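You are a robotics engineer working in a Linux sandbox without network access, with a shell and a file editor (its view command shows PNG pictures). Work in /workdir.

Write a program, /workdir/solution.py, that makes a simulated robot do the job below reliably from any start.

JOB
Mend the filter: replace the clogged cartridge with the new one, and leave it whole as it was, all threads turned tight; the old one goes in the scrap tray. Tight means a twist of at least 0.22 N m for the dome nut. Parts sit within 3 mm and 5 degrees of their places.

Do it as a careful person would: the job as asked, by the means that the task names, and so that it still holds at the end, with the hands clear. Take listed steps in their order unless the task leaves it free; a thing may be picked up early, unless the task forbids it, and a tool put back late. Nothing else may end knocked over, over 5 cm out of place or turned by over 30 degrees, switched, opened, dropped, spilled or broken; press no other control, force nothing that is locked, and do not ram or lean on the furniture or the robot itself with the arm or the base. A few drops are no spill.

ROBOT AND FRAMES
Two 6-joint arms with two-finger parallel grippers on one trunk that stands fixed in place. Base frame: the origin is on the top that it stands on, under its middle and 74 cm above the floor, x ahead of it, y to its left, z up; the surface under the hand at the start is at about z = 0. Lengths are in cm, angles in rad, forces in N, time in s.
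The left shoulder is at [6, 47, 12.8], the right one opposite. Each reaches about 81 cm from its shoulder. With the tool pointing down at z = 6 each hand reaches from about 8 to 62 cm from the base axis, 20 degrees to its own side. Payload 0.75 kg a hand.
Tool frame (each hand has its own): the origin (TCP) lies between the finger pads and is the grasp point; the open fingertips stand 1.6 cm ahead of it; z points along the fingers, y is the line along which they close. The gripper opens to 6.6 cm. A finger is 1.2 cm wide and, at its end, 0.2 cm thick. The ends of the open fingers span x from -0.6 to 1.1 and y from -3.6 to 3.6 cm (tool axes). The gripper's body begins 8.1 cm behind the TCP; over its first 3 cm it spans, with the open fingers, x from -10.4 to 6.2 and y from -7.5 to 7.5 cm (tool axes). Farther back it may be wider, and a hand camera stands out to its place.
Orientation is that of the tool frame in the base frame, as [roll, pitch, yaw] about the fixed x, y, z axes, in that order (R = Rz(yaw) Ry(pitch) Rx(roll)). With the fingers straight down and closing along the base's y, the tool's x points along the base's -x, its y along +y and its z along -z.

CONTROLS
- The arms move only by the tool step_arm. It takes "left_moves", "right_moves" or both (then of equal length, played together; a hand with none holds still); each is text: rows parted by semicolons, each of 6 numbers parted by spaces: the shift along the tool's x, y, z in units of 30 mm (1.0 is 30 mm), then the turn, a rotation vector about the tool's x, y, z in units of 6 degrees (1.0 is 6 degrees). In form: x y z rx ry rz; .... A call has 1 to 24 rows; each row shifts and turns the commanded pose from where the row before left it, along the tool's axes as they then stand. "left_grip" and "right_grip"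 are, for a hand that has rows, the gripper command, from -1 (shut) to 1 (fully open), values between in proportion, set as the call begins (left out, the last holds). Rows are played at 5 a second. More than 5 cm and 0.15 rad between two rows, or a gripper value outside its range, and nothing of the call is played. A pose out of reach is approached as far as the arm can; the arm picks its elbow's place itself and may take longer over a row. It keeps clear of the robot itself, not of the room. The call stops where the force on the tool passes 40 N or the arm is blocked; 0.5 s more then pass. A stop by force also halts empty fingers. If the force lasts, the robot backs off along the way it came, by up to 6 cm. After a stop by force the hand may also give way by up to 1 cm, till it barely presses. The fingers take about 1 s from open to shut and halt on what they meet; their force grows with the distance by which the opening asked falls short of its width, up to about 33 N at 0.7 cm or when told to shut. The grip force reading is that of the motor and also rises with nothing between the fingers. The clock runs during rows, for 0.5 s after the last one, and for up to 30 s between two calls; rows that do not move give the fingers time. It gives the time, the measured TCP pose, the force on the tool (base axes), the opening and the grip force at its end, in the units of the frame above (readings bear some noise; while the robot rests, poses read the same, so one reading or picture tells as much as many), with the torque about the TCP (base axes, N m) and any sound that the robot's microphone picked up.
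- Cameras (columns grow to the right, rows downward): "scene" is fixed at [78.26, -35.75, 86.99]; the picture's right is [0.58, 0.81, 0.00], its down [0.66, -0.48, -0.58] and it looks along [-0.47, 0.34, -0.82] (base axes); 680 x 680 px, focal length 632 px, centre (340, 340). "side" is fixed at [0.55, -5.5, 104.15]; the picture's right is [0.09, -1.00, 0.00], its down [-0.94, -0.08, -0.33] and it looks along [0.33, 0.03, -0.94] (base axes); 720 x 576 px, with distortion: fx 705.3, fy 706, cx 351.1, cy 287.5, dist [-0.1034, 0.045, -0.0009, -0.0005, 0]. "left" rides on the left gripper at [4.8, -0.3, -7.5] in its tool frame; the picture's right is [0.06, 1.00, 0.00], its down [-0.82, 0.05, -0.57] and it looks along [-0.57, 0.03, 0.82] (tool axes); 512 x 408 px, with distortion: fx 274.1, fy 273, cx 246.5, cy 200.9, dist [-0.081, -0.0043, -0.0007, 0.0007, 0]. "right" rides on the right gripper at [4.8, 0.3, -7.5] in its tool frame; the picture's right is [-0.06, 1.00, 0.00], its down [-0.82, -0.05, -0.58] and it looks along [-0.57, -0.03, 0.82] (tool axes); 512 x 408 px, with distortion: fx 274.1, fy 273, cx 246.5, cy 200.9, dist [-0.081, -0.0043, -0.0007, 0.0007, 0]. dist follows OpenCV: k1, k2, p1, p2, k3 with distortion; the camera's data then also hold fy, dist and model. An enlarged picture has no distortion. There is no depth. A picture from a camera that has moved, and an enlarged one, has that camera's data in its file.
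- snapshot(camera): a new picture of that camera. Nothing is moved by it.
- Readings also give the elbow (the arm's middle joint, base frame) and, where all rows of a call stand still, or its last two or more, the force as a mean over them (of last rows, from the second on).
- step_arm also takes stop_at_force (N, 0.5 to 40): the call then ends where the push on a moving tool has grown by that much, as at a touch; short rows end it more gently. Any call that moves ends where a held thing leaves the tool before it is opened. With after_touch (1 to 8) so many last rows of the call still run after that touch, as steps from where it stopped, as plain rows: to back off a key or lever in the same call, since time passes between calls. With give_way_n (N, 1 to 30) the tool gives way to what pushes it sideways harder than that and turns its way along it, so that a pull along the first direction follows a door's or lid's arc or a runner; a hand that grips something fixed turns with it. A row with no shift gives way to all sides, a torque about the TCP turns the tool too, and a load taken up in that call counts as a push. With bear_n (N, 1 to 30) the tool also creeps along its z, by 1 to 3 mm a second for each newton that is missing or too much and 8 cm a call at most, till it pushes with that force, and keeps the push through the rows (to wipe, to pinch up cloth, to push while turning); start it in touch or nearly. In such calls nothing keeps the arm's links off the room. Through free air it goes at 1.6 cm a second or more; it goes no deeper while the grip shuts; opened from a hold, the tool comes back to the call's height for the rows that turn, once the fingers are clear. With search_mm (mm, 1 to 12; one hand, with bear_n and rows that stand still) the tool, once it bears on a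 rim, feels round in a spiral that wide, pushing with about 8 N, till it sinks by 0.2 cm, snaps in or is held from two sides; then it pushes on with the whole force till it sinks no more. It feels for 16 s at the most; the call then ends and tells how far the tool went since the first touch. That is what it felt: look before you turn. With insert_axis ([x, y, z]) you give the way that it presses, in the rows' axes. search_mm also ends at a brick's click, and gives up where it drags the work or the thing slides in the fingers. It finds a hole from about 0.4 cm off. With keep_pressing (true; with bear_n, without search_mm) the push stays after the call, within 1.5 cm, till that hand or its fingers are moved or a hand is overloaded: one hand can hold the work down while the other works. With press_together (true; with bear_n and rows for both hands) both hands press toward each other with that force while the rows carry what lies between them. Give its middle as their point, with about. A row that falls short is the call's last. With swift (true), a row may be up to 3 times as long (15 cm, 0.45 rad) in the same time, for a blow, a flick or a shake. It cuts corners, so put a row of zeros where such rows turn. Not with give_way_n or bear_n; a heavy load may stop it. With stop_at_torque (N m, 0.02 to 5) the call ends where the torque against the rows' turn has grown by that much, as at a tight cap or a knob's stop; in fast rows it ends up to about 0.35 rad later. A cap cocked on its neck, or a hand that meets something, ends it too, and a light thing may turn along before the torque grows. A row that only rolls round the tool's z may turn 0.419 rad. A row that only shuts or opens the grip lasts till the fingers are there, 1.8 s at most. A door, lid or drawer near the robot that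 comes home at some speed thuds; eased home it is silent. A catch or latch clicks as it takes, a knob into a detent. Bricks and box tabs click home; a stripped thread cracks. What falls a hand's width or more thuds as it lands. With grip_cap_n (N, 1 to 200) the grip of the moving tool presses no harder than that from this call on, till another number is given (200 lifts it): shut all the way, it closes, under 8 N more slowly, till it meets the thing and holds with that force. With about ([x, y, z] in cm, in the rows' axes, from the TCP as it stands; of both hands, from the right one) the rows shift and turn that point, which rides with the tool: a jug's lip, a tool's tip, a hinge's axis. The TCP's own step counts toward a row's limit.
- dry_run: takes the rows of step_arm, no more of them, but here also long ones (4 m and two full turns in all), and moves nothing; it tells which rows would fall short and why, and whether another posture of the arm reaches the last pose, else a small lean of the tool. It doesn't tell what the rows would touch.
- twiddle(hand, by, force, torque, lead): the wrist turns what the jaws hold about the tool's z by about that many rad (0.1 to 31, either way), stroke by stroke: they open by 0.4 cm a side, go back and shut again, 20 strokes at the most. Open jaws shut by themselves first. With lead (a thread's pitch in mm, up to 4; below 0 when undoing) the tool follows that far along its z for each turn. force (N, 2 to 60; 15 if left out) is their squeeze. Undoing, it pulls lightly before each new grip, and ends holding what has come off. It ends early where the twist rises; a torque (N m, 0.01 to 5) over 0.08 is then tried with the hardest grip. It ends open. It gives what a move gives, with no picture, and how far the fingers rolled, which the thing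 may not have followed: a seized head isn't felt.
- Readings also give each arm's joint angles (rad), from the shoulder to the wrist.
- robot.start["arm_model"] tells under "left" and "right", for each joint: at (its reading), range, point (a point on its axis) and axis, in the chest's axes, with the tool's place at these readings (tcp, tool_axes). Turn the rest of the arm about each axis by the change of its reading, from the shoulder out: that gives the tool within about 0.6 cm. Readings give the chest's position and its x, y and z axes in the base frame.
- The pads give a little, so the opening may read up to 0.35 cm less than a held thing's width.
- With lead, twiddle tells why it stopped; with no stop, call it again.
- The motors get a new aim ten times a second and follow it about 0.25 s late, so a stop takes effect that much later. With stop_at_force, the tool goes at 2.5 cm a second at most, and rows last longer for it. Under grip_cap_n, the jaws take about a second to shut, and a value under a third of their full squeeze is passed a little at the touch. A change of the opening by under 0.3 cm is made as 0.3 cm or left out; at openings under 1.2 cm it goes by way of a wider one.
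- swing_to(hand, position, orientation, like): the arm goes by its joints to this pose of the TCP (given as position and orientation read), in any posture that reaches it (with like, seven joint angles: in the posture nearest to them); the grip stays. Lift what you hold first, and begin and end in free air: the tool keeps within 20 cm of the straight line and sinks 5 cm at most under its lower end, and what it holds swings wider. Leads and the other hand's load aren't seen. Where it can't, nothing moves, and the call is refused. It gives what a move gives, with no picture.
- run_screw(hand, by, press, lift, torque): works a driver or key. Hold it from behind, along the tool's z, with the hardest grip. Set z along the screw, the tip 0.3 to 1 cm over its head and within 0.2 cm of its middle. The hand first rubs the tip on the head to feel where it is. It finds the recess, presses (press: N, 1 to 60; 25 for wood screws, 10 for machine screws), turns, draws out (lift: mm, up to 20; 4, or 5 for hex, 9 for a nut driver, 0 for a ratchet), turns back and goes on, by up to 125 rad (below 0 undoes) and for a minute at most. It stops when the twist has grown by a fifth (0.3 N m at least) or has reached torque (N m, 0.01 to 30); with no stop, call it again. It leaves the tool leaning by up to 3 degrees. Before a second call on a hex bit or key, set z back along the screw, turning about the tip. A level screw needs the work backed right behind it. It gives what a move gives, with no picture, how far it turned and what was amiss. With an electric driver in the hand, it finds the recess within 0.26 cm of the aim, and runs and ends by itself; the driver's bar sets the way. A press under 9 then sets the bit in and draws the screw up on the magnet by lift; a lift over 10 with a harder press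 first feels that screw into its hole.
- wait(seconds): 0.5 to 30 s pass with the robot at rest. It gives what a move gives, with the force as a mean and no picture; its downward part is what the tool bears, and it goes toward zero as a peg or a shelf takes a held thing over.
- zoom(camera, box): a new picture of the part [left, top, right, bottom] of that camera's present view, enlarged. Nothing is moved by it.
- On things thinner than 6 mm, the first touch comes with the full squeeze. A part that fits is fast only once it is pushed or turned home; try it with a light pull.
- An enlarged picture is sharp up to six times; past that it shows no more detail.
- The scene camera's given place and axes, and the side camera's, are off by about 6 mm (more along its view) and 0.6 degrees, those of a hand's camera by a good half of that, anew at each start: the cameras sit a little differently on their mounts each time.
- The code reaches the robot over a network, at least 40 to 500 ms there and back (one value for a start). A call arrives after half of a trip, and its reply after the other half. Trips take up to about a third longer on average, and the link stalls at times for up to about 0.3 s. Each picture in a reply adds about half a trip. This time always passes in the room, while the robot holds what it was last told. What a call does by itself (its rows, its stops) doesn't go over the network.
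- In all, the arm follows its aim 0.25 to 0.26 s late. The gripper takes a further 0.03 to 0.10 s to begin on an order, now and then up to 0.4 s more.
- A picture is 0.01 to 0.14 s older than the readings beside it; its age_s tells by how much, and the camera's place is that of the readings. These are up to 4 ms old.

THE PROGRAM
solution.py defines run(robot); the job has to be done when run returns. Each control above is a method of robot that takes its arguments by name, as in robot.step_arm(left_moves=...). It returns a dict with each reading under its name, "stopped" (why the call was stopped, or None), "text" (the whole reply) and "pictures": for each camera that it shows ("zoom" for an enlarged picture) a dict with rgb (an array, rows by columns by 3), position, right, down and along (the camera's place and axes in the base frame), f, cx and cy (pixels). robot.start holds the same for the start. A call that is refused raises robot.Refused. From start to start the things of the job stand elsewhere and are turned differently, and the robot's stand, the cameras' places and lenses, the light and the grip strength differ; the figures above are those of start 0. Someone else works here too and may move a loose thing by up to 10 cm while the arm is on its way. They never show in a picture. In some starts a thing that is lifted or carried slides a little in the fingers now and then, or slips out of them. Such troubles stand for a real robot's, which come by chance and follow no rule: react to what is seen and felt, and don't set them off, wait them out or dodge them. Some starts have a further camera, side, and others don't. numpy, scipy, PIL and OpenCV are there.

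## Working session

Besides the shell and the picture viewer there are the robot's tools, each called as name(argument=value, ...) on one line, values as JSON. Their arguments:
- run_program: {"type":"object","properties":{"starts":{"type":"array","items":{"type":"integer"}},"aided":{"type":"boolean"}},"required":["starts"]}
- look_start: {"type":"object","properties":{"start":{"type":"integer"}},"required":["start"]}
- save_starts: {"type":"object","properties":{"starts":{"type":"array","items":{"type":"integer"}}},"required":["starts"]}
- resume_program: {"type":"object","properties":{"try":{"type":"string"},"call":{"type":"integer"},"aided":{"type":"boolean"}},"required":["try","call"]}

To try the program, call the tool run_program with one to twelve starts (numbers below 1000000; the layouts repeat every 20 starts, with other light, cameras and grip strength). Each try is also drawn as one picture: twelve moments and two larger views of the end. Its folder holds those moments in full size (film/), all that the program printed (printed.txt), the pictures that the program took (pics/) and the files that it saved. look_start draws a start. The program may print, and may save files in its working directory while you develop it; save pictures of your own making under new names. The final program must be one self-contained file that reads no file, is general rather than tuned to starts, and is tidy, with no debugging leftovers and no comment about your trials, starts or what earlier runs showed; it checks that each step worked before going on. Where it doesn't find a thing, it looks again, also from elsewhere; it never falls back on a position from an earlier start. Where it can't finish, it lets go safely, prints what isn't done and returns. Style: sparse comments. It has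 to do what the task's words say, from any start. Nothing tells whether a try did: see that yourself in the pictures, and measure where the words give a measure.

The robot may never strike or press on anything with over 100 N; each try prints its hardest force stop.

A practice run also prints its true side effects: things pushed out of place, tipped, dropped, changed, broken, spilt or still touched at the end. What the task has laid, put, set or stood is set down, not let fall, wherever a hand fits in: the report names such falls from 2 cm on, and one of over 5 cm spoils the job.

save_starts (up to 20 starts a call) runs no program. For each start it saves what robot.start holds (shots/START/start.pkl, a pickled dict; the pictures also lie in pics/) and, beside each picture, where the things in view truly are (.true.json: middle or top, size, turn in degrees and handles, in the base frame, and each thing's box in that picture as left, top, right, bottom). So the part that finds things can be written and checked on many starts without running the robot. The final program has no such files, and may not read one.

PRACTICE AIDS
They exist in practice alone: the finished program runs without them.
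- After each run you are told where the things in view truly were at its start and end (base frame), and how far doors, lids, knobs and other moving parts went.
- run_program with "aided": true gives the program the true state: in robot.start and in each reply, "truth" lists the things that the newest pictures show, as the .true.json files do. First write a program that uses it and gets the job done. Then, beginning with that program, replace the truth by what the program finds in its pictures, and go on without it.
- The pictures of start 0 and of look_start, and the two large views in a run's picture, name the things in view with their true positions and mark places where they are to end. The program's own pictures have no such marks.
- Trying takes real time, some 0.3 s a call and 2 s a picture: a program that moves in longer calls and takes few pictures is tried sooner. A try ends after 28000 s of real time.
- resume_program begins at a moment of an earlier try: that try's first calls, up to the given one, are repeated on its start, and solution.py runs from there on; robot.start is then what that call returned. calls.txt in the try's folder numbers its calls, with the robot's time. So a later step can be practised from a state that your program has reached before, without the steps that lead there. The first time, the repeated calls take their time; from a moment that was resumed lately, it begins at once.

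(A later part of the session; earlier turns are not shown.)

View /workdir/my/m_scene.png

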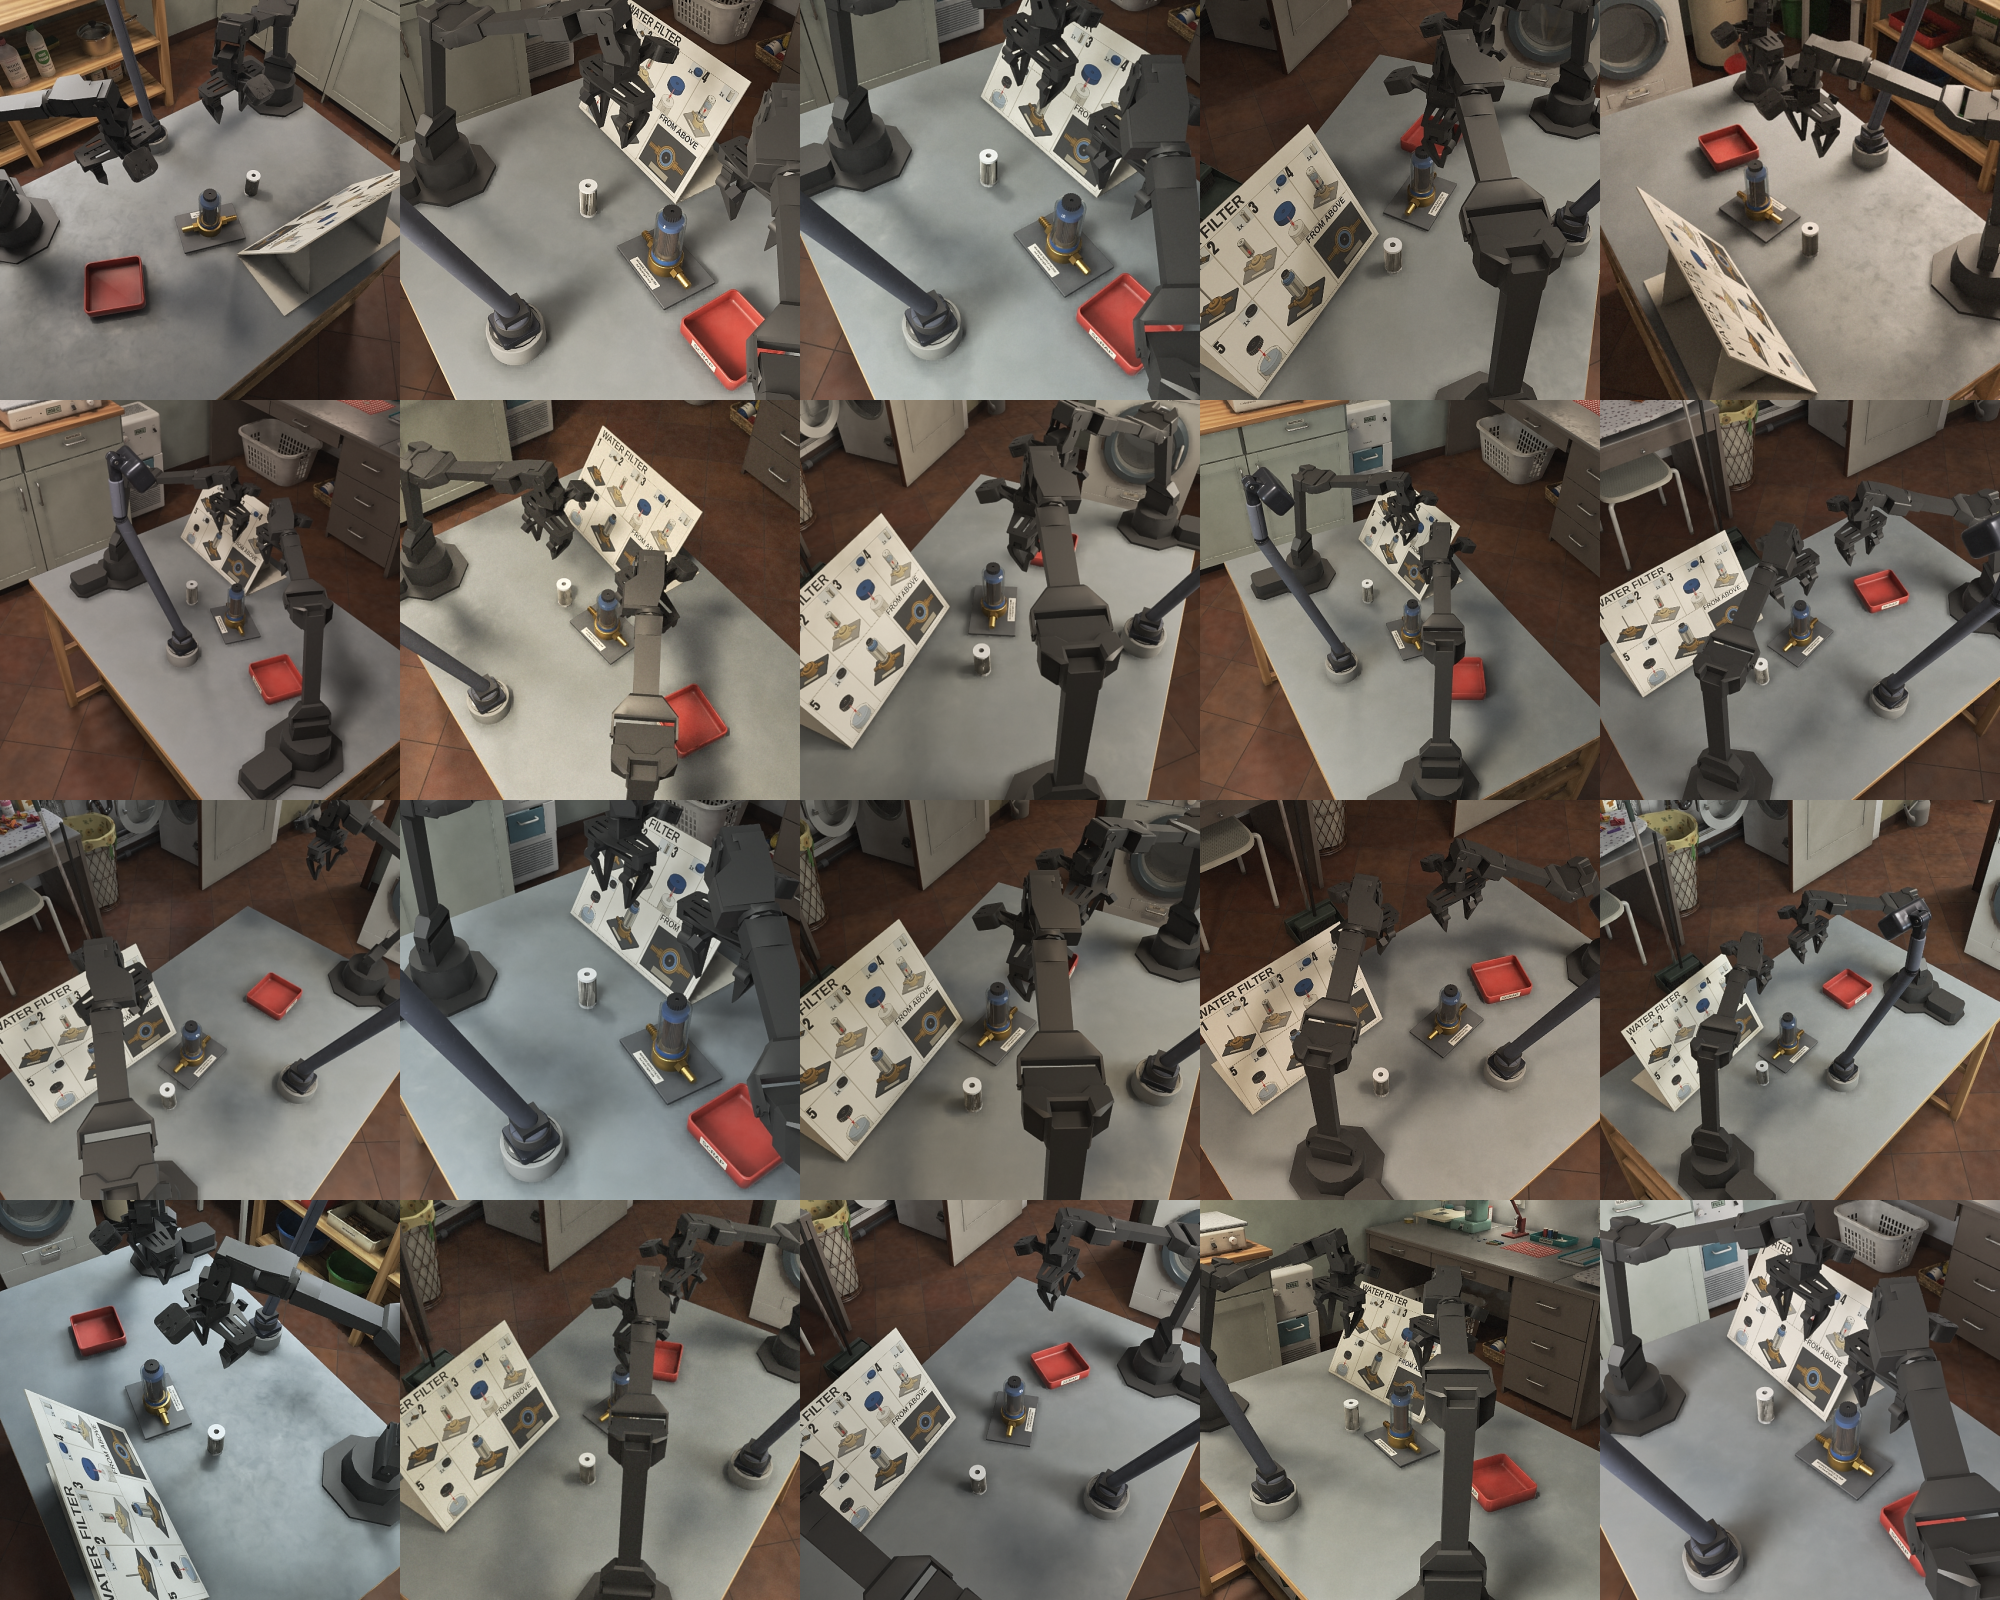

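```bash
cd /workdir; cat > solution.py <<'E'
import numpy as np, cv2
def proj(p,X):
    d=np.array(X,float)-p['position']
    return np.array([p['cx']+p['f']*d@p['right']/(d@p['along']),p['cy']+p['f']*d@p['down']/(d@p['along'])]), p['f']/(d@p['along'])
def run(robot):
    s=robot.start
    print(s['truth'])
    T={t['name']:t for t in s['truth']}
    r=robot.step_arm(left_moves=';'.join(['0.5 1.5 -0.3 0 0 0']*8),right_moves=';'.join(['0 -1.5 -0.3 0 0 0']*8))
    print(r['text']); print(r.keys(), r['pictures'].keys())
    for cam in ('scene','side'):
        for X,w in ((T['filter head']['centre'],10),(T['new cartridge']['centre'],6),(T['filter leaflet']['centre'],22),(T['dome nut']['centre'],4)):
            c,k=proj(s['pictures'][cam],X)
            try:
                r=robot.zoom(camera=cam,box=[int(c[0]-w*k),int(c[1]-w*k),int(c[0]+w*k),int(c[1]+w*k)])
                print(r['text'],{k:(v if k!='rgb' else v.shape) for k,v in r['pictures']['zoom'].items()})
            except robot.Refused as e: print(e)
    print(dir(robot))
E
```

```text
(no output)
```

run_program(starts=[1], aided=true)

```text
start 1: the program ran to its end; ended at 7 s after 9 calls; force stops 0; side effects: none; picture: runs/002_start1/film.png
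truly, at the start (base frame, cm): filter head middle [31.5, -1.8, 8.0], turned -94.0 degrees; new cartridge middle [27.0, 18.9, 4.0], turned -121.0 degrees; pressure disc middle [31.5, -1.8, 13.4], turned -94.0 degrees; filter dome middle [31.5, -1.8, 9.4], turned -94.0 degrees; dome nut middle [31.5, -1.8, 15.4], turned -94.0 degrees; clogged cartridge middle [31.5, -1.8, 8.8], turned -94.0 degrees; scrap top [30.9, -21.3, 0.4], turned -91.0 degrees; scrap tray middle [30.9, -21.3, 1.8], turned -91.0 degrees; filter leaflet middle [54.0, 30.7, 13.3], turned -91.0 degrees
truly, at the end (base frame, cm): filter head middle [31.5, -1.8, 8.0], turned -94.0 degrees; new cartridge middle [27.0, 18.9, 4.0], turned -121.0 degrees; pressure disc middle [31.5, -1.8, 13.4], turned -94.0 degrees; filter dome middle [31.5, -1.8, 9.4], turned -94.0 degrees; dome nut middle [31.5, -1.8, 15.4], turned -94.0 degrees; clogged cartridge middle [31.5, -1.8, 8.8], turned -94.0 degrees; scrap top [30.9, -21.3, 0.4], turned -91.0 degrees
out the tool's z of", "right joints allow a turn about the tool's z of", 'chest position', 'chest axes', 'truth', 'pictures']) dict_keys([])
3.68 times; it has an f, cx and cy of its own {'position': array([-12.13, -44.65,  81.57]), 'right': array([ 0.8278, -0.561 ,  0.    ]), 'down': array([-0.4065, -0.5999, -0.6892]), 'along': array([ 0.3866,  0.5705, -0.7246]), 'f': 3209.5, 'cx': -68.0, 'cy': 95.6, 'age_s': 0.087, 'rgb': (680, 680, 3)}
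6.94 times; it has an f, cx and cy of its own {'position': array([-12.13, -44.65,  81.57]), 'right': array([ 0.8278, -0.561 ,  0.    ]), 'down': array([-0.4065, -0.5999, -0.6892]), 'along': array([ 0.3866,  0.5705, -0.7246]), 'f': 6058.7, 'cx': 527.3, 'cy': 374.7, 'age_s': 0.09, 'rgb': (680, 680, 3)}
-7 is not a number from 0 to 680
8.72 times; it has an f, cx and cy of its own {'position': array([-12.13, -44.65,  81.57]), 'right': array([ 0.8278, -0.561 ,  0.    ]), 'down': array([-0.4065, -0.5999, -0.6892]), 'along': array([ 0.3866,  0.5705, -0.7246]), 'f': 7612.2, 'cx': -688.7, 'cy': 156.9, 'age_s': 0.093, 'rgb': (680, 680, 3)}
4.46 times; it has an f, cx and cy of its own {'position': array([ 75.4 , -25.65,  83.52]), 'right': array([0.5857, 0.8105, 0.    ]), 'down': array([ 0.6365, -0.46  , -0.6191]), 'along': array([-0.5018,  0.3626, -0.7853]), 'f': 2588.0, 'cx': 546.9, 'cy': 64.8, 'age_s': 0.083, 'rgb': (579, 720, 3)}
8.50 times; it has an f, cx and cy of its own {'position': array([ 75.4 , -25.65,  83.52]), 'right': array([0.5857, 0.8105, 0.    ]), 'down': array([ 0.6365, -0.46  , -0.6191]), 'along': array([-0.5018,  0.3626, -0.7853]), 'f': 4937.3, 'cx': -10.1, 'cy': 395.5, 'age_s': 0.096, 'rgb': (579, 720, 3)}
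722 is not a number from 0 to 720
10.51 times; it has an f, cx and cy of its own {'position': array([ 75.4 , -25.65,  83.52]), 'right': array([0.5857, 0.8105, 0.    ]), 'down': array([ 0.6365, -0.46  , -0.6191]), 'along': array([-0.5018,  0.3626, -0.7853]), 'f': 6101.4, 'cx': 829.1, 'cy': 57.6, 'age_s': 0.095, 'rgb': (579, 720, 3)}
['Refused', '__class__', '__copy__', '__deepcopy__', '__delattr__', '__dict__', '__dir__', '__doc__', '__eq__', '__firstlineno__', '__format__', '__ge__', '__getattr__', '__getattribute__', '__getstate__', '__gt__', '__hash__', '__init__', '__init_subclass__', '__le__', '__lt__', '__module__', '__ne__', '__new__', '__reduce__', '__reduce_ex__', '__repr__', '__setattr__', '__sizeof__', '__static_attributes__', '__str__', '__subclasshook__', '__weakref__', '_answer', '_n', 'start']
```

```bash
cd /workdir; ls -R runs; head -c 5000 runs/002_start1/printed.txt; cat runs/002_start1/calls.txt
```

```text
runs:
002_start1

runs/002_start1:
calls.txt
film
film.png
pics
printed.txt
solution.py

runs/002_start1/film:
00_0s.png
01_0s.png
02_0s.png
03_5s.png
04_5s.png
05_5s.png
06_5s.png
07_5s.png
08_5s.png
09_7s.png
10_7s.png
11_7s.png

runs/002_start1/pics:
000_left.json
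000_left.png
000_right.json
000_right.png
000_scene.json
000_scene.png
000_side.json
000_side.png
002_zoom.json
002_zoom.png
003_zoom.json
003_zoom.png
004_zoom.json
004_zoom.png
005_zoom.json
005_zoom.png
006_zoom.json
006_zoom.png
008_zoom.json
008_zoom.png
[{'name': 'filter head', 'centre': [31.5, -1.8, 8.0], 'size': [17.0, 12.0, 15.9], 'yaw': -94.0, 'tilt': 0, 'foot_top_z': [0.0, 15.9]}, {'name': 'new cartridge', 'centre': [27.0, 18.9, 4.0], 'size': [3.8, 3.8, 8.0], 'yaw': -121.0, 'tilt': 0, 'foot_top_z': [0.0, 8.0]}, {'name': 'pressure disc', 'centre': [31.5, -1.8, 13.4], 'size': [4.7, 4.7, 1.2], 'yaw': -94.0, 'tilt': 0, 'foot_top_z': [12.8, 14.0]}, {'name': 'filter dome', 'centre': [31.5, -1.8, 9.4], 'size': [5.6, 5.6, 10.7], 'yaw': -94.0, 'tilt': 0, 'foot_top_z': [4.0, 14.7]}, {'name': 'dome nut', 'centre': [31.5, -1.8, 15.4], 'size': [3.4, 3.4, 1.5], 'yaw': -94.0, 'tilt': 0, 'foot_top_z': [14.7, 16.2]}, {'name': 'clogged cartridge', 'centre': [31.5, -1.8, 8.8], 'size': [3.8, 3.8, 8.0], 'yaw': -94.0, 'tilt': 0, 'foot_top_z': [4.8, 12.8]}, {'name': 'scrap', 'top': [30.9, -21.3, 0.4], 'size': [13.2, 12.2], 'yaw': -91.0}, {'name': 'scrap tray', 'centre': [30.9, -21.3, 1.8], 'size': [14.0, 13.0, 3.5], 'yaw': -91.0, 'tilt': 0, 'foot_top_z': [0.0, 3.5]}, {'name': 'filter leaflet', 'centre': [54.0, 30.7, 13.3], 'size': [42.0, 19.3, 26.5], 'yaw': -91.0, 'tilt': 0, 'foot_top_z': [0.0, 26.5]}]
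t: 2.3
left_position: [15.35, 46.08, 36.98]
left_orientation: [-3.14, 0.005, 3.138]
left_ft_force: [1.7, 1.5, 5.6]
left_ft_torque: [0.05, -0.26, 0.04]
left_opening: 6.6
left_gripper_force: 0.1
left_joint angles: [0.094, -0.71, 0.0, 1.658, 0.002, 2.19, 0.091]
left_elbow: [-9.0, 48.4, 39.4]
right_position: [30.05, -53.93, 36.21]
right_orientation: [3.133, -0.014, -3.138]
right_ft_force: [-6.7, 2.5, -7.7]
right_ft_torque: [0.01, -0.33, 0.05]
right_opening: 6.6
right_gripper_force: 0.1
right_joint angles: [-0.284, -0.253, 0.0, 1.381, 0.005, 2.03, -0.286]
right_elbow: [4.31, -46.51, 43.3]
left joints allow a turn about the tool's z of: [3.142, -2.967]
right joints allow a turn about the tool's z of: [3.316, -2.618]
chest position: [-0.01, -0.01, 12.8]
chest axes: [[1.0, 0.0, 0.0], [0.0, 1.0, 0.0], [0.0, 0.0, 1.0]]
dict_keys(['stopped', 'text', 't', 'left_position', 'left_orientation', 'left_ft_force', 'left_ft_torque', 'left_opening', 'left_gripper_force', 'left_joint angles', 'left_elbow', 'right_position', 'right_orientation', 'right_ft_force', 'right_ft_torque', 'right_opening', 'right_gripper_force', 'right_joint angles', 'right_elbow', "left joints allow a turn about the tool's z of", "right joints allow a turn about the tool's z of", 'chest position', 'chest axes', 'truth', 'pictures']) dict_keys([])
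3.68 times; it has an f, cx and cy of its own {'position': array([-12.13, -44.65,  81.57]), 'right': array([ 0.8278, -0.561 ,  0.    ]), 'down': array([-0.4065, -0.5999, -0.6892]), 'along': array([ 0.3866,  0.5705, -0.7246]), 'f': 3209.5, 'cx': -68.0, 'cy': 95.6, 'age_s': 0.087, 'rgb': (680, 680, 3)}
6.94 times; it has an f, cx and cy of its own {'position': array([-12.13, -44.65,  81.57]), 'right': array([ 0.8278, -0.561 ,  0.    ]), 'down': array([-0.4065, -0.5999, -0.6892]), 'along': array([ 0.3866,  0.5705, -0.7246]), 'f': 6058.7, 'cx': 527.3, 'cy': 374.7, 'age_s': 0.09, 'rgb': (680, 680, 3)}
-7 is not a number from 0 to 680
8.72 times; it has an f, cx and cy of its own {'position': array([-12.13, -44.65,  81.57]), 'right': array([ 0.8278, -0.561 ,  0.    ]), 'down': array([-0.4065, -0.5999, -0.6892]), 'along': array([ 0.3866,  0.5705, -0.7246]), 'f': 7612.2, 'cx': -688.7, 'cy': 156.9, 'age_s': 0.093, 'rgb': (680, 680, 3)}
4.46 times; it has an f, cx and cy of its own {'position': array([ 75.4 , -25.65,  83.52]), 'right': array([0.5857, 0.8105, 0.    ]), 'down': array([ 0.6365, -0.46  , -0.6191]), 'along': array([-0.5018,  0.3626, -0.7853]), 'f': 2588.0, 'cx': 546.9, 'cy': 64.8, 'age_s': 0.083, 'rgb': (579, 720, 3)}
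8.50 times; it has an f, cx and cy of its own {'position': array([ 75.4 , -25.65,  83.52]), 'right': array([0.5857, 0.8105, 0.    ]), 'down': array([ 0.6365, -0.46  , -0.6191]), 'along': array([-0.5018,  0.3626, -0.7853]), 'f': 4937.3, 'cx': -10.1, 'cy': 395.5, 'age_s': 0.096, 'rgb': (579, 720, 3)}
722 is not a number from 0 to 720
10.51 times; it has an f, cx and cy of its own {'position': array([ 75.4 , -25.65,  83.52]), 'right': array([0.5857, 0.8105, 0.    ]), 'down': array([ 0.6365, -0.46  , -0.6191]), 'along': array([-0.5018,  0.3626, -0.7853]), 'f': 6101.4, 'cx': 829.1, 'cy': 57.6, 'age_s': 0.095, 'rgb': (579, 720, 3)}
['Refused', '__class__', '__copy__', '__deepcopy__', '__delattr__', '__dict__', '__dir__', '__doc__', '__eq__', '__firstlineno__', '__format__', '__ge__', '__getattr__', '__getattribute__', '__getstate__', '__gt__', '__hash__', '__init__', '__init_subclass__', '__le__', '__lt__', '__module__', '__ne__', '__new__', '__reduce__', '__reduce_ex__', '__repr__', '__setattr__', '__sizeof__', '__static_attributes__', '__str__', '__subclasshook__', '__weakref__', '_answer', '_n', 'start']
1 2.3 s step_arm
2 2.7 s zoom
3 3.3 s zoom
4 4.2 s zoom
5 4.8 s zoom
6 5.4 s zoom
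7 6.4 s zoom
```

```bash
cd /workdir; cat > mont.py <<'E'
import cv2,sys,numpy as np
def mont(files,out,cols=3,w=640):
    ims=[]
    for f in files:
        im=cv2.imread(f) if isinstance(f,str) else f
        h=int(im.shape[0]*w/im.shape[1]); im=cv2.resize(im,(w,h),interpolation=cv2.INTER_CUBIC if w>im.shape[1] else cv2.INTER_AREA)
        if isinstance(f,str): cv2.putText(im,f.split('/')[-1],(4,16),0,0.5,(0,255,255),1)
        ims.append(im)
    H=max(i.shape[0] for i in ims)
    ims=[np.pad(i,((0,H-i.shape[0]),(0,0),(0,0))) for i in ims]
    while len(ims)%cols: ims.append(np.zeros_like(ims[0]))
    cv2.imwrite(out,np.vstack([np.hstack(ims[i:i+cols]) for i in range(0,len(ims),cols)]))
if __name__=='__main__':
    mont(sys.argv[4:],sys.argv[1],int(sys.argv[2]),int(sys.argv[3]))
E
python3 mont.py my/a.png 3 660 runs/002_start1/pics/*zoom.png
```

```text
(no output)
```

View /workdir/my/a.png

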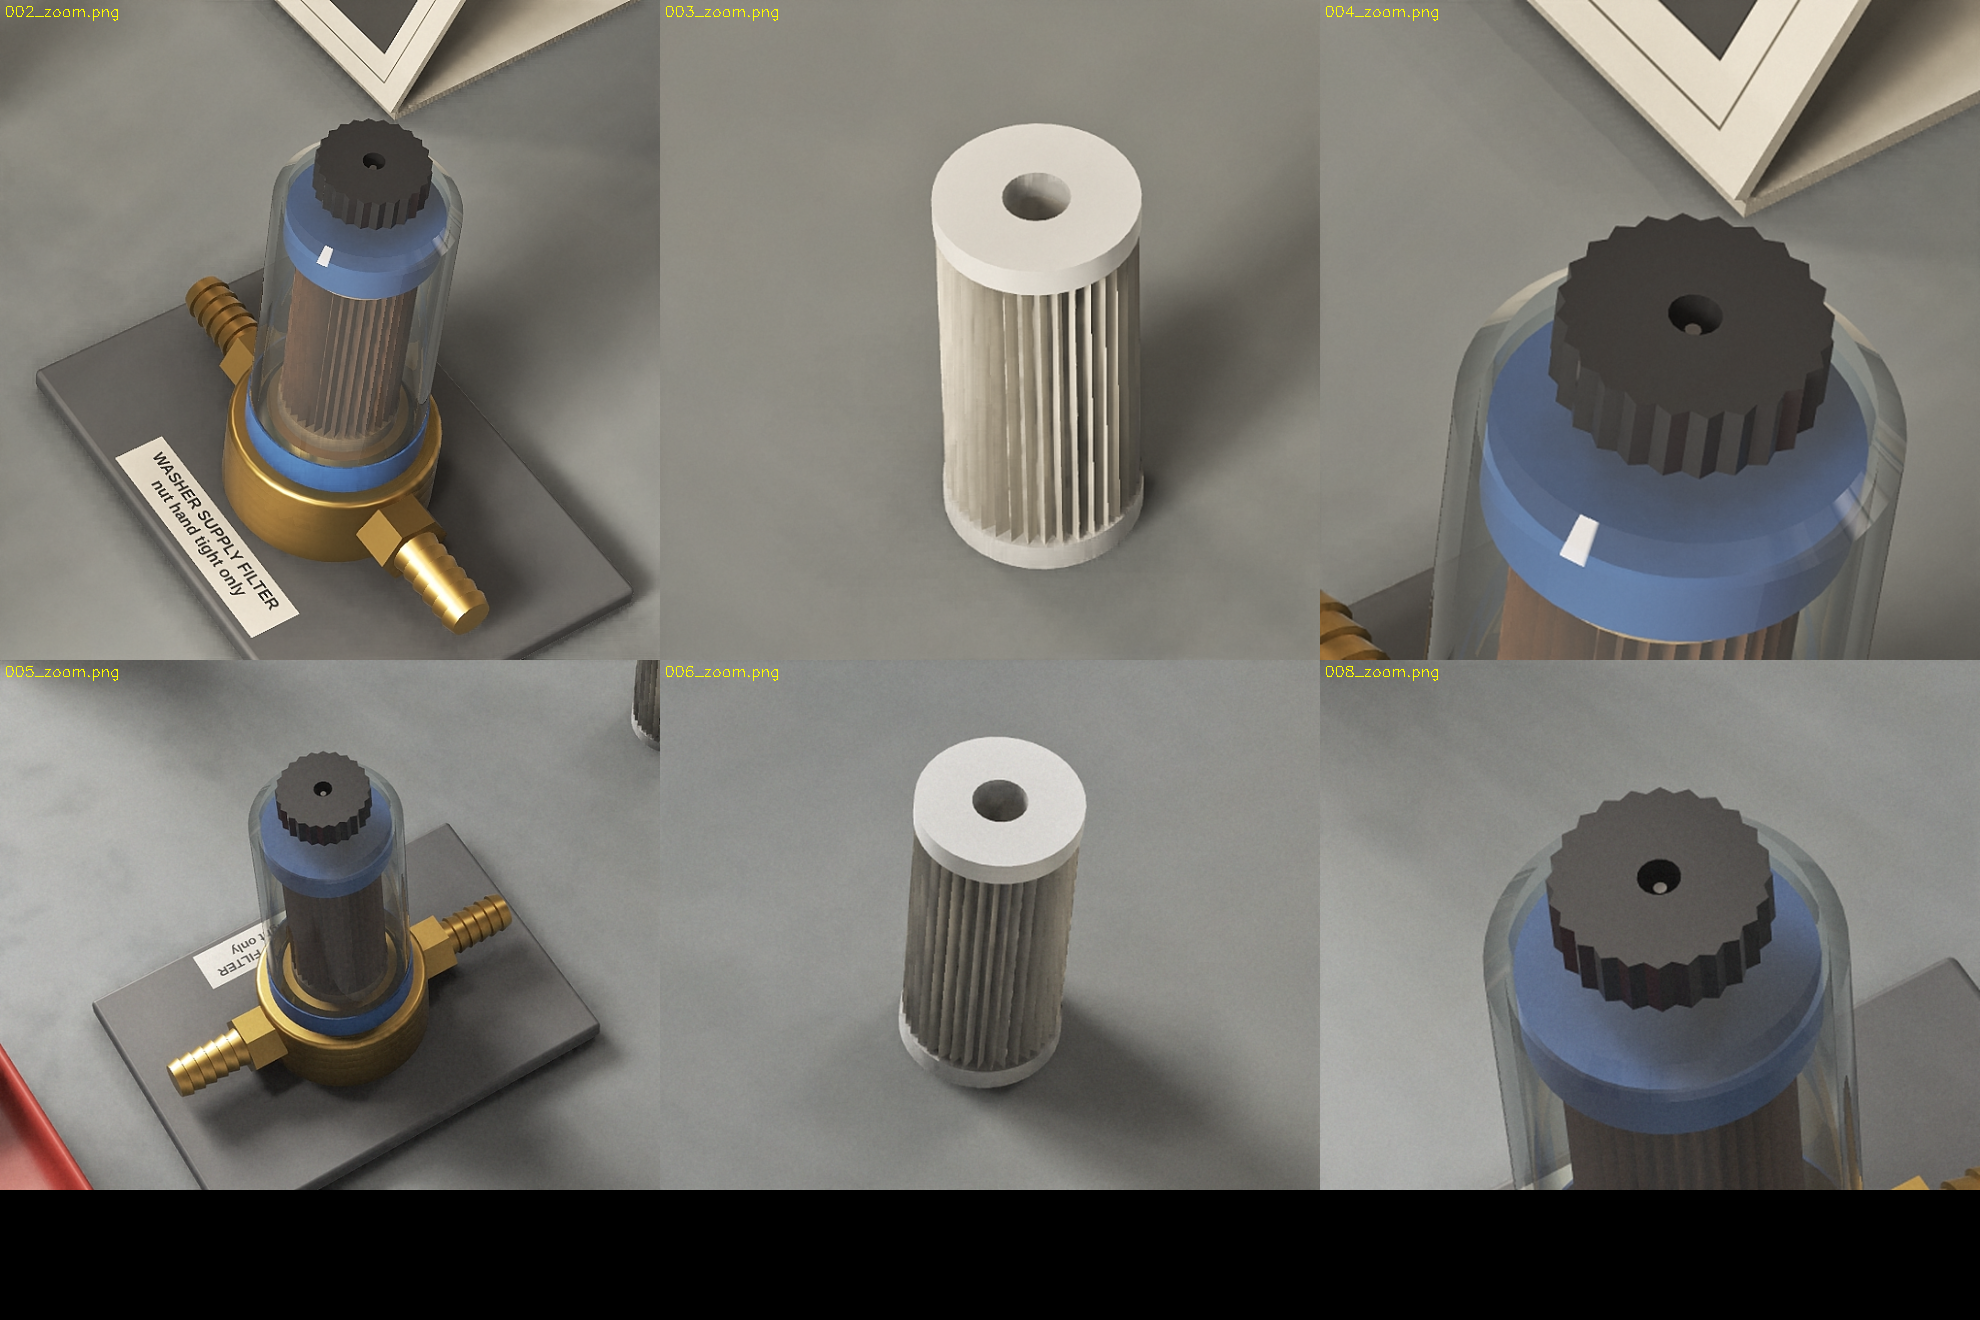

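```bash
cd /workdir; cat > solution.py <<'E'
import numpy as np, cv2
def run(robot):
    r=robot.step_arm(left_moves=';'.join(['0.5 1.5 -0.3 0 0 0']*8),right_moves=';'.join(['0 -1.5 -0.3 0 0 0']*8))
    robot.zoom(camera='side',box=[70,5,385,235])
    robot.zoom(camera='side',box=[80,30,235,130])
    robot.zoom(camera='side',box=[225,40,380,150])
    robot.zoom(camera='side',box=[90,115,260,215])
    robot.zoom(camera='side',box=[230,125,380,230])
    robot.snapshot(camera='scene')
E
```

```text
(no output)
```

run_program(starts=[0], aided=true)

```text
start 0: the program ran to its end; ended at 3 s after 7 calls; force stops 0; side effects: none; picture: runs/003_start0/film.png
truly, at the start (base frame, cm): filter head middle [36.6, -4.2, 8.0], turned -110.0 degrees; new cartridge middle [33.8, 13.0, 4.0], turned -73.0 degrees; pressure disc middle [36.6, -4.2, 13.4], turned -110.0 degrees; filter dome middle [36.6, -4.2, 9.4], turned -110.0 degrees; dome nut middle [36.6, -4.2, 15.4], turned -110.0 degrees; clogged cartridge middle [36.6, -4.2, 8.8], turned -110.0 degrees; scrap top [37.0, -33.3, 0.4], turned -116.0 degrees; scrap tray middle [37.0, -33.3, 1.8], turned -116.0 degrees; filter leaflet middle [58.0, 17.3, 13.3], turned -93.0 degrees
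truly, at the end (base frame, cm): filter head middle [36.6, -4.2, 8.0], turned -110.0 degrees; new cartridge middle [33.8, 13.0, 4.0], turned -73.0 degrees; pressure disc middle [36.6, -4.2, 13.4], turned -110.0 degrees; filter dome middle [36.6, -4.2, 9.4], turned -110.0 degrees; dome nut middle [36.6, -4.2, 15.4], turned -110.0 degrees; clogged cartridge middle [36.6, -4.2, 8.8], turned -110.0 degrees; scrap top [37.0, -33.3, 0.4], turned -116.0 degrees; scrap tray middle [37.0, -33.3, 1.8], turned -116.0 degrees
```

```bash
cd /workdir; d=$(ls -d runs/* | tail -1); python3 mont.py my/a.png 3 660 $d/pics/*zoom.png $d/pics/00[1-9]*scene.png
```

```text
(no output)
```

View /workdir/my/a.png

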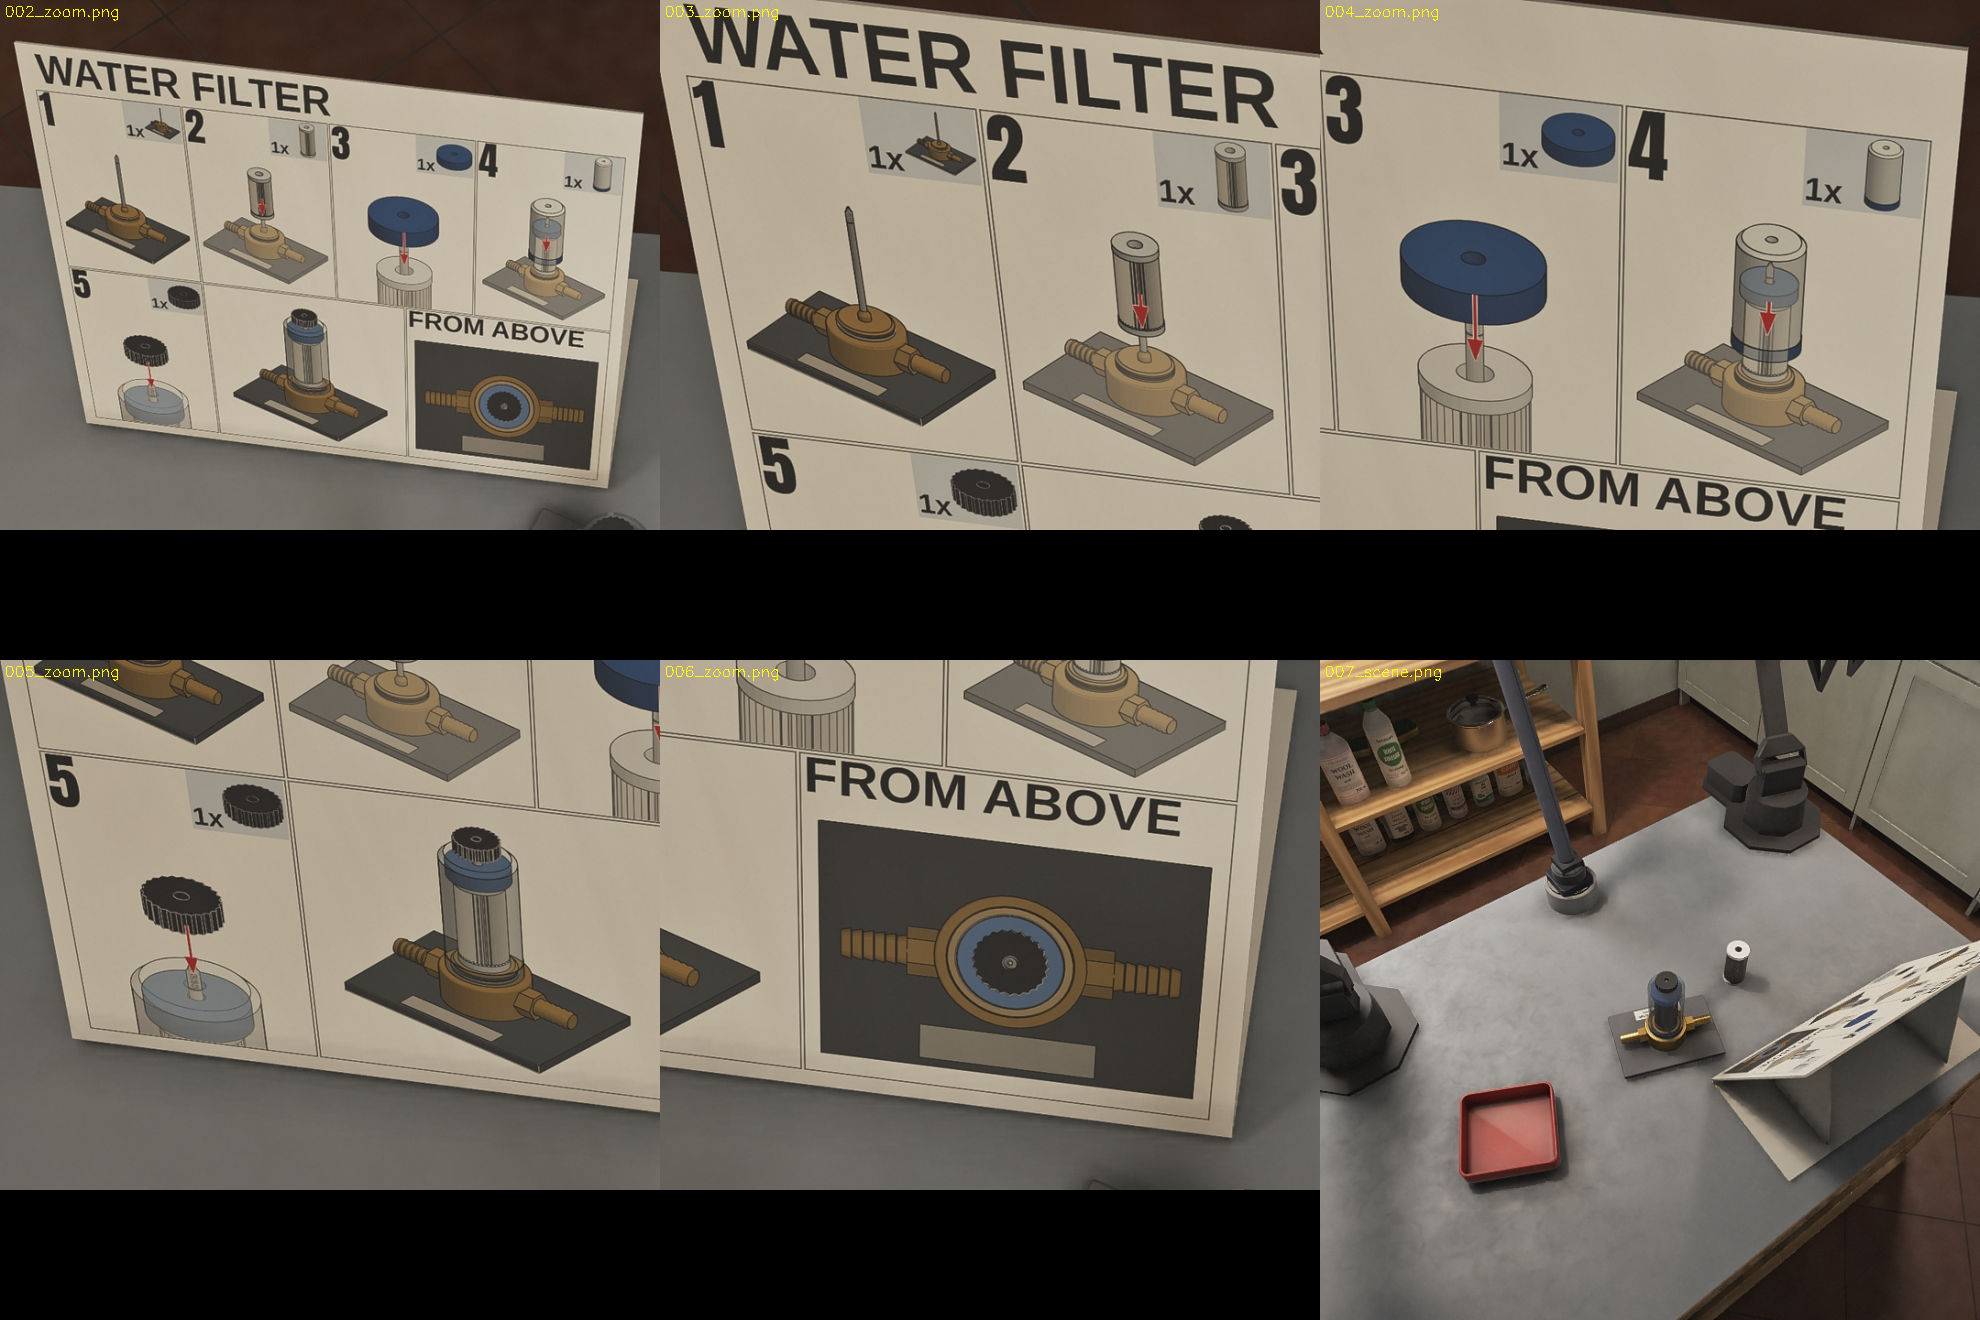

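```bash
cd /workdir; cat > solution.py <<'E'
import numpy as np, cv2, time, os
def run(robot):
    print(os.getcwd())
    def sh(tag,r,h='left'):
        print(tag,r['t'],r[h+'_position'],r[h+'_orientation'],r[h+'_joint angles'],r[h+'_ft_force'],r[h+'_ft_torque'],r[h+'_opening'],r[h+'_gripper_force'],r['stopped'])
    sh('start',robot.start)
    Z='0 0 0 0 0 0'
    for i in range(3): sh('zero',robot.step_arm(left_moves=Z))
    sh('y+12',robot.step_arm(left_moves=';'.join(['0 1 0 0 0 0']*4)))
    for i in range(2): sh('zero',robot.step_arm(left_moves=Z))
    for ax in range(3):
        for sg in (1,-1):
            for i in range(8):
                v=[0]*6; v[ax]=sg*0.2/3
                sh(f'ax{ax} {sg*0.2}',robot.step_arm(left_moves=' '.join(map(str,v))))
    sh('wait',robot.wait(seconds=3))
    for g in (0.5,0,-0.5,-0.9,-1,0,0.1,0.15,1):
        sh(f'grip {g}',robot.step_arm(left_moves=Z,left_grip=g))
    r=robot.dry_run(left_moves='0 -4 0 0 0 0;0 -1 0 0 0 0;0 -1 0 0 0 0;0 -1 0 0 0 0')
    print({k:v for k,v in r.items() if k!='truth'})
    r=robot.dry_run(left_moves='0 -1 0 0 0 0')
    print({k:v for k,v in r.items() if k!='truth'})
    sh('y-12',robot.step_arm(left_moves=';'.join(['0 -1 0 0 0 0']*4),right_moves=';'.join(['0 -1.5 0 0 0 0']*4)))
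    for i in range(14): 
        r=robot.step_arm(left_moves='0 -0.1667 0 0 0 0'); sh('y-.5',r)
    print(r['text'])
    for i in range(14): sh('y+.5',robot.step_arm(left_moves='0 0.1667 0 0 0 0'))
E
```

```text
(no output)
```

run_program(starts=[1], aided=true)

```text
start 1: the program ran to its end; ended at 109 s after 95 calls; force stops 0; side effects: none; picture: runs/004_start1/film.png
truly, at the start (base frame, cm): filter head middle [31.5, -1.8, 8.0], turned -94.0 degrees; new cartridge middle [27.0, 18.9, 4.0], turned -121.0 degrees; pressure disc middle [31.5, -1.8, 13.4], turned -94.0 degrees; filter dome middle [31.5, -1.8, 9.4], turned -94.0 degrees; dome nut middle [31.5, -1.8, 15.4], turned -94.0 degrees; clogged cartridge middle [31.5, -1.8, 8.8], turned -94.0 degrees; scrap top [30.9, -21.3, 0.4], turned -91.0 degrees; scrap tray middle [30.9, -21.3, 1.8], turned -91.0 degrees; filter leaflet middle [54.0, 30.7, 13.3], turned -91.0 degrees
truly, at the end (base frame, cm): filter head middle [31.5, -1.8, 8.0], turned -94.0 degrees; new cartridge middle [27.0, 18.9, 4.0], turned -121.0 degrees; pressure disc middle [31.5, -1.8, 13.4], turned -94.0 degrees; filter dome middle [31.5, -1.8, 9.4], turned -94.0 degrees; dome nut middle [31.5, -1.8, 15.4], turned -94.0 degrees; clogged cartridge middle [31.5, -1.8, 8.8], turned -94.0 degrees; scrap top [30.9, -21.3, 0.4], turned -91.0 degrees; scrap tray middle [30.9, -21.3, 1.8], turned -91.0 degrees; filter leaflet middle [54.0, 30.7, 13.3], turned -91.0 degrees
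ht_ft_force: [3.7, 2.2, 2.2]
right_ft_torque: [-0.02, 0.09, 0.01]
right_opening: 6.6
right_gripper_force: 0.0
right_joint angles: [0.435, -0.278, 0.0, 1.656, 0.003, 1.782, 0.429]
right_elbow: [3.69, -48.09, 43.3]
left joints allow a turn about the tool's z of: [4.189, -1.92]
chest position: [-0.01, -0.01, 12.8]
chest axes: [[1.0, 0.0, 0.0], [0.0, 1.0, 0.0], [0.0, 0.0, 1.0]]
y+.5 94.7 [26.94, 3.6, 27.91] [3.107, -0.014, 3.138] [1.122, 0.642, 0.0, 0.421, -0.002, 2.119, 1.117] [7.7, -15.3, 6.5] [0.25, 0.14, 0.03] 6.6 0.1 None
y+.5 95.8 [26.99, 4.06, 28.23] [3.114, -0.01, 3.14] [1.117, 0.6, 0.0, 0.483, -0.002, 2.087, 1.114] [9.2, -19.5, 9.7] [0.25, 0.14, -0.03] 6.6 0.1 None
y+.5 96.9 [26.93, 4.64, 28.22] [3.114, -0.01, 3.138] [1.114, 0.55, 0.0, 0.576, -0.002, 2.046, 1.108] [10.2, -19.2, 10.6] [0.23, 0.14, -0.02] 6.6 0.1 None
y+.5 98.0 [26.83, 5.15, 28.32] [3.116, -0.01, 3.138] [1.11, 0.515, 0.0, 0.635, -0.002, 2.021, 1.105] [9.8, -19.4, 10.2] [0.22, 0.14, 0.02] 6.6 0.0 None
y+.5 99.1 [26.97, 5.74, 28.38] [3.116, -0.01, 3.138] [1.103, 0.485, 0.0, 0.682, -0.002, 2.002, 1.098] [9.1, -18.2, 9.9] [0.22, 0.15, 0.01] 6.6 0.1 None
y+.5 100.2 [26.92, 6.15, 28.36] [3.116, -0.01, 3.138] [1.1, 0.463, 0.0, 0.721, -0.002, 1.986, 1.094] [8.6, -18.2, 10.3] [0.24, 0.11, 0.0] 6.6 0.1 None
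y+.5 101.3 [27.04, 6.62, 28.39] [3.116, -0.01, 3.138] [1.091, 0.438, 0.0, 0.761, -0.002, 1.97, 1.087] [8.7, -17.3, 9.6] [0.23, 0.16, 0.01] 6.6 0.0 None
y+.5 102.3 [27.08, 7.09, 28.45] [3.117, -0.01, 3.14] [1.086, 0.417, 0.0, 0.792, -0.002, 1.96, 1.082] [7.8, -17.3, 9.4] [0.25, 0.14, 0.03] 6.6 0.0 None
y+.5 103.4 [27.09, 7.57, 28.42] [3.117, -0.01, 3.14] [1.08, 0.394, 0.0, 0.831, -0.002, 1.944, 1.077] [8.1, -16.5, 9.5] [0.25, 0.12, -0.01] 6.6 0.0 None
y+.5 104.5 [27.06, 8.11, 28.4] [3.117, -0.01, 3.138] [1.075, 0.37, 0.0, 0.871, -0.002, 1.929, 1.072] [8.2, -16.1, 8.7] [0.24, 0.12, 0.02] 6.6 0.1 None
y+.5 105.6 [27.0, 8.67, 28.41] [3.117, -0.01, 3.138] [1.07, 0.344, 0.0, 0.909, -0.002, 1.915, 1.066] [8.1, -15.6, 9.0] [0.22, 0.09, 0.03] 6.6 0.0 None
y+.5 106.8 [27.04, 9.1, 28.51] [3.117, -0.01, 3.138] [1.065, 0.328, 0.0, 0.93, -0.002, 1.909, 1.059] [7.8, -15.2, 8.6] [0.26, 0.15, 0.05] 6.6 0.1 None
y+.5 107.8 [26.96, 9.66, 28.47] [3.119, -0.01, 3.138] [1.059, 0.304, 0.0, 0.969, -0.002, 1.894, 1.056] [8.4, -13.5, 8.7] [0.25, 0.12, 0.03] 6.6 0.1 None
y+.5 108.9 [26.94, 10.1, 28.53] [3.119, -0.01, 3.14] [1.056, 0.286, 0.0, 0.995, -0.002, 1.887, 1.051] [6.9, -14.3, 7.8] [0.29, 0.1, 0.02] 6.6 0.0 None
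```

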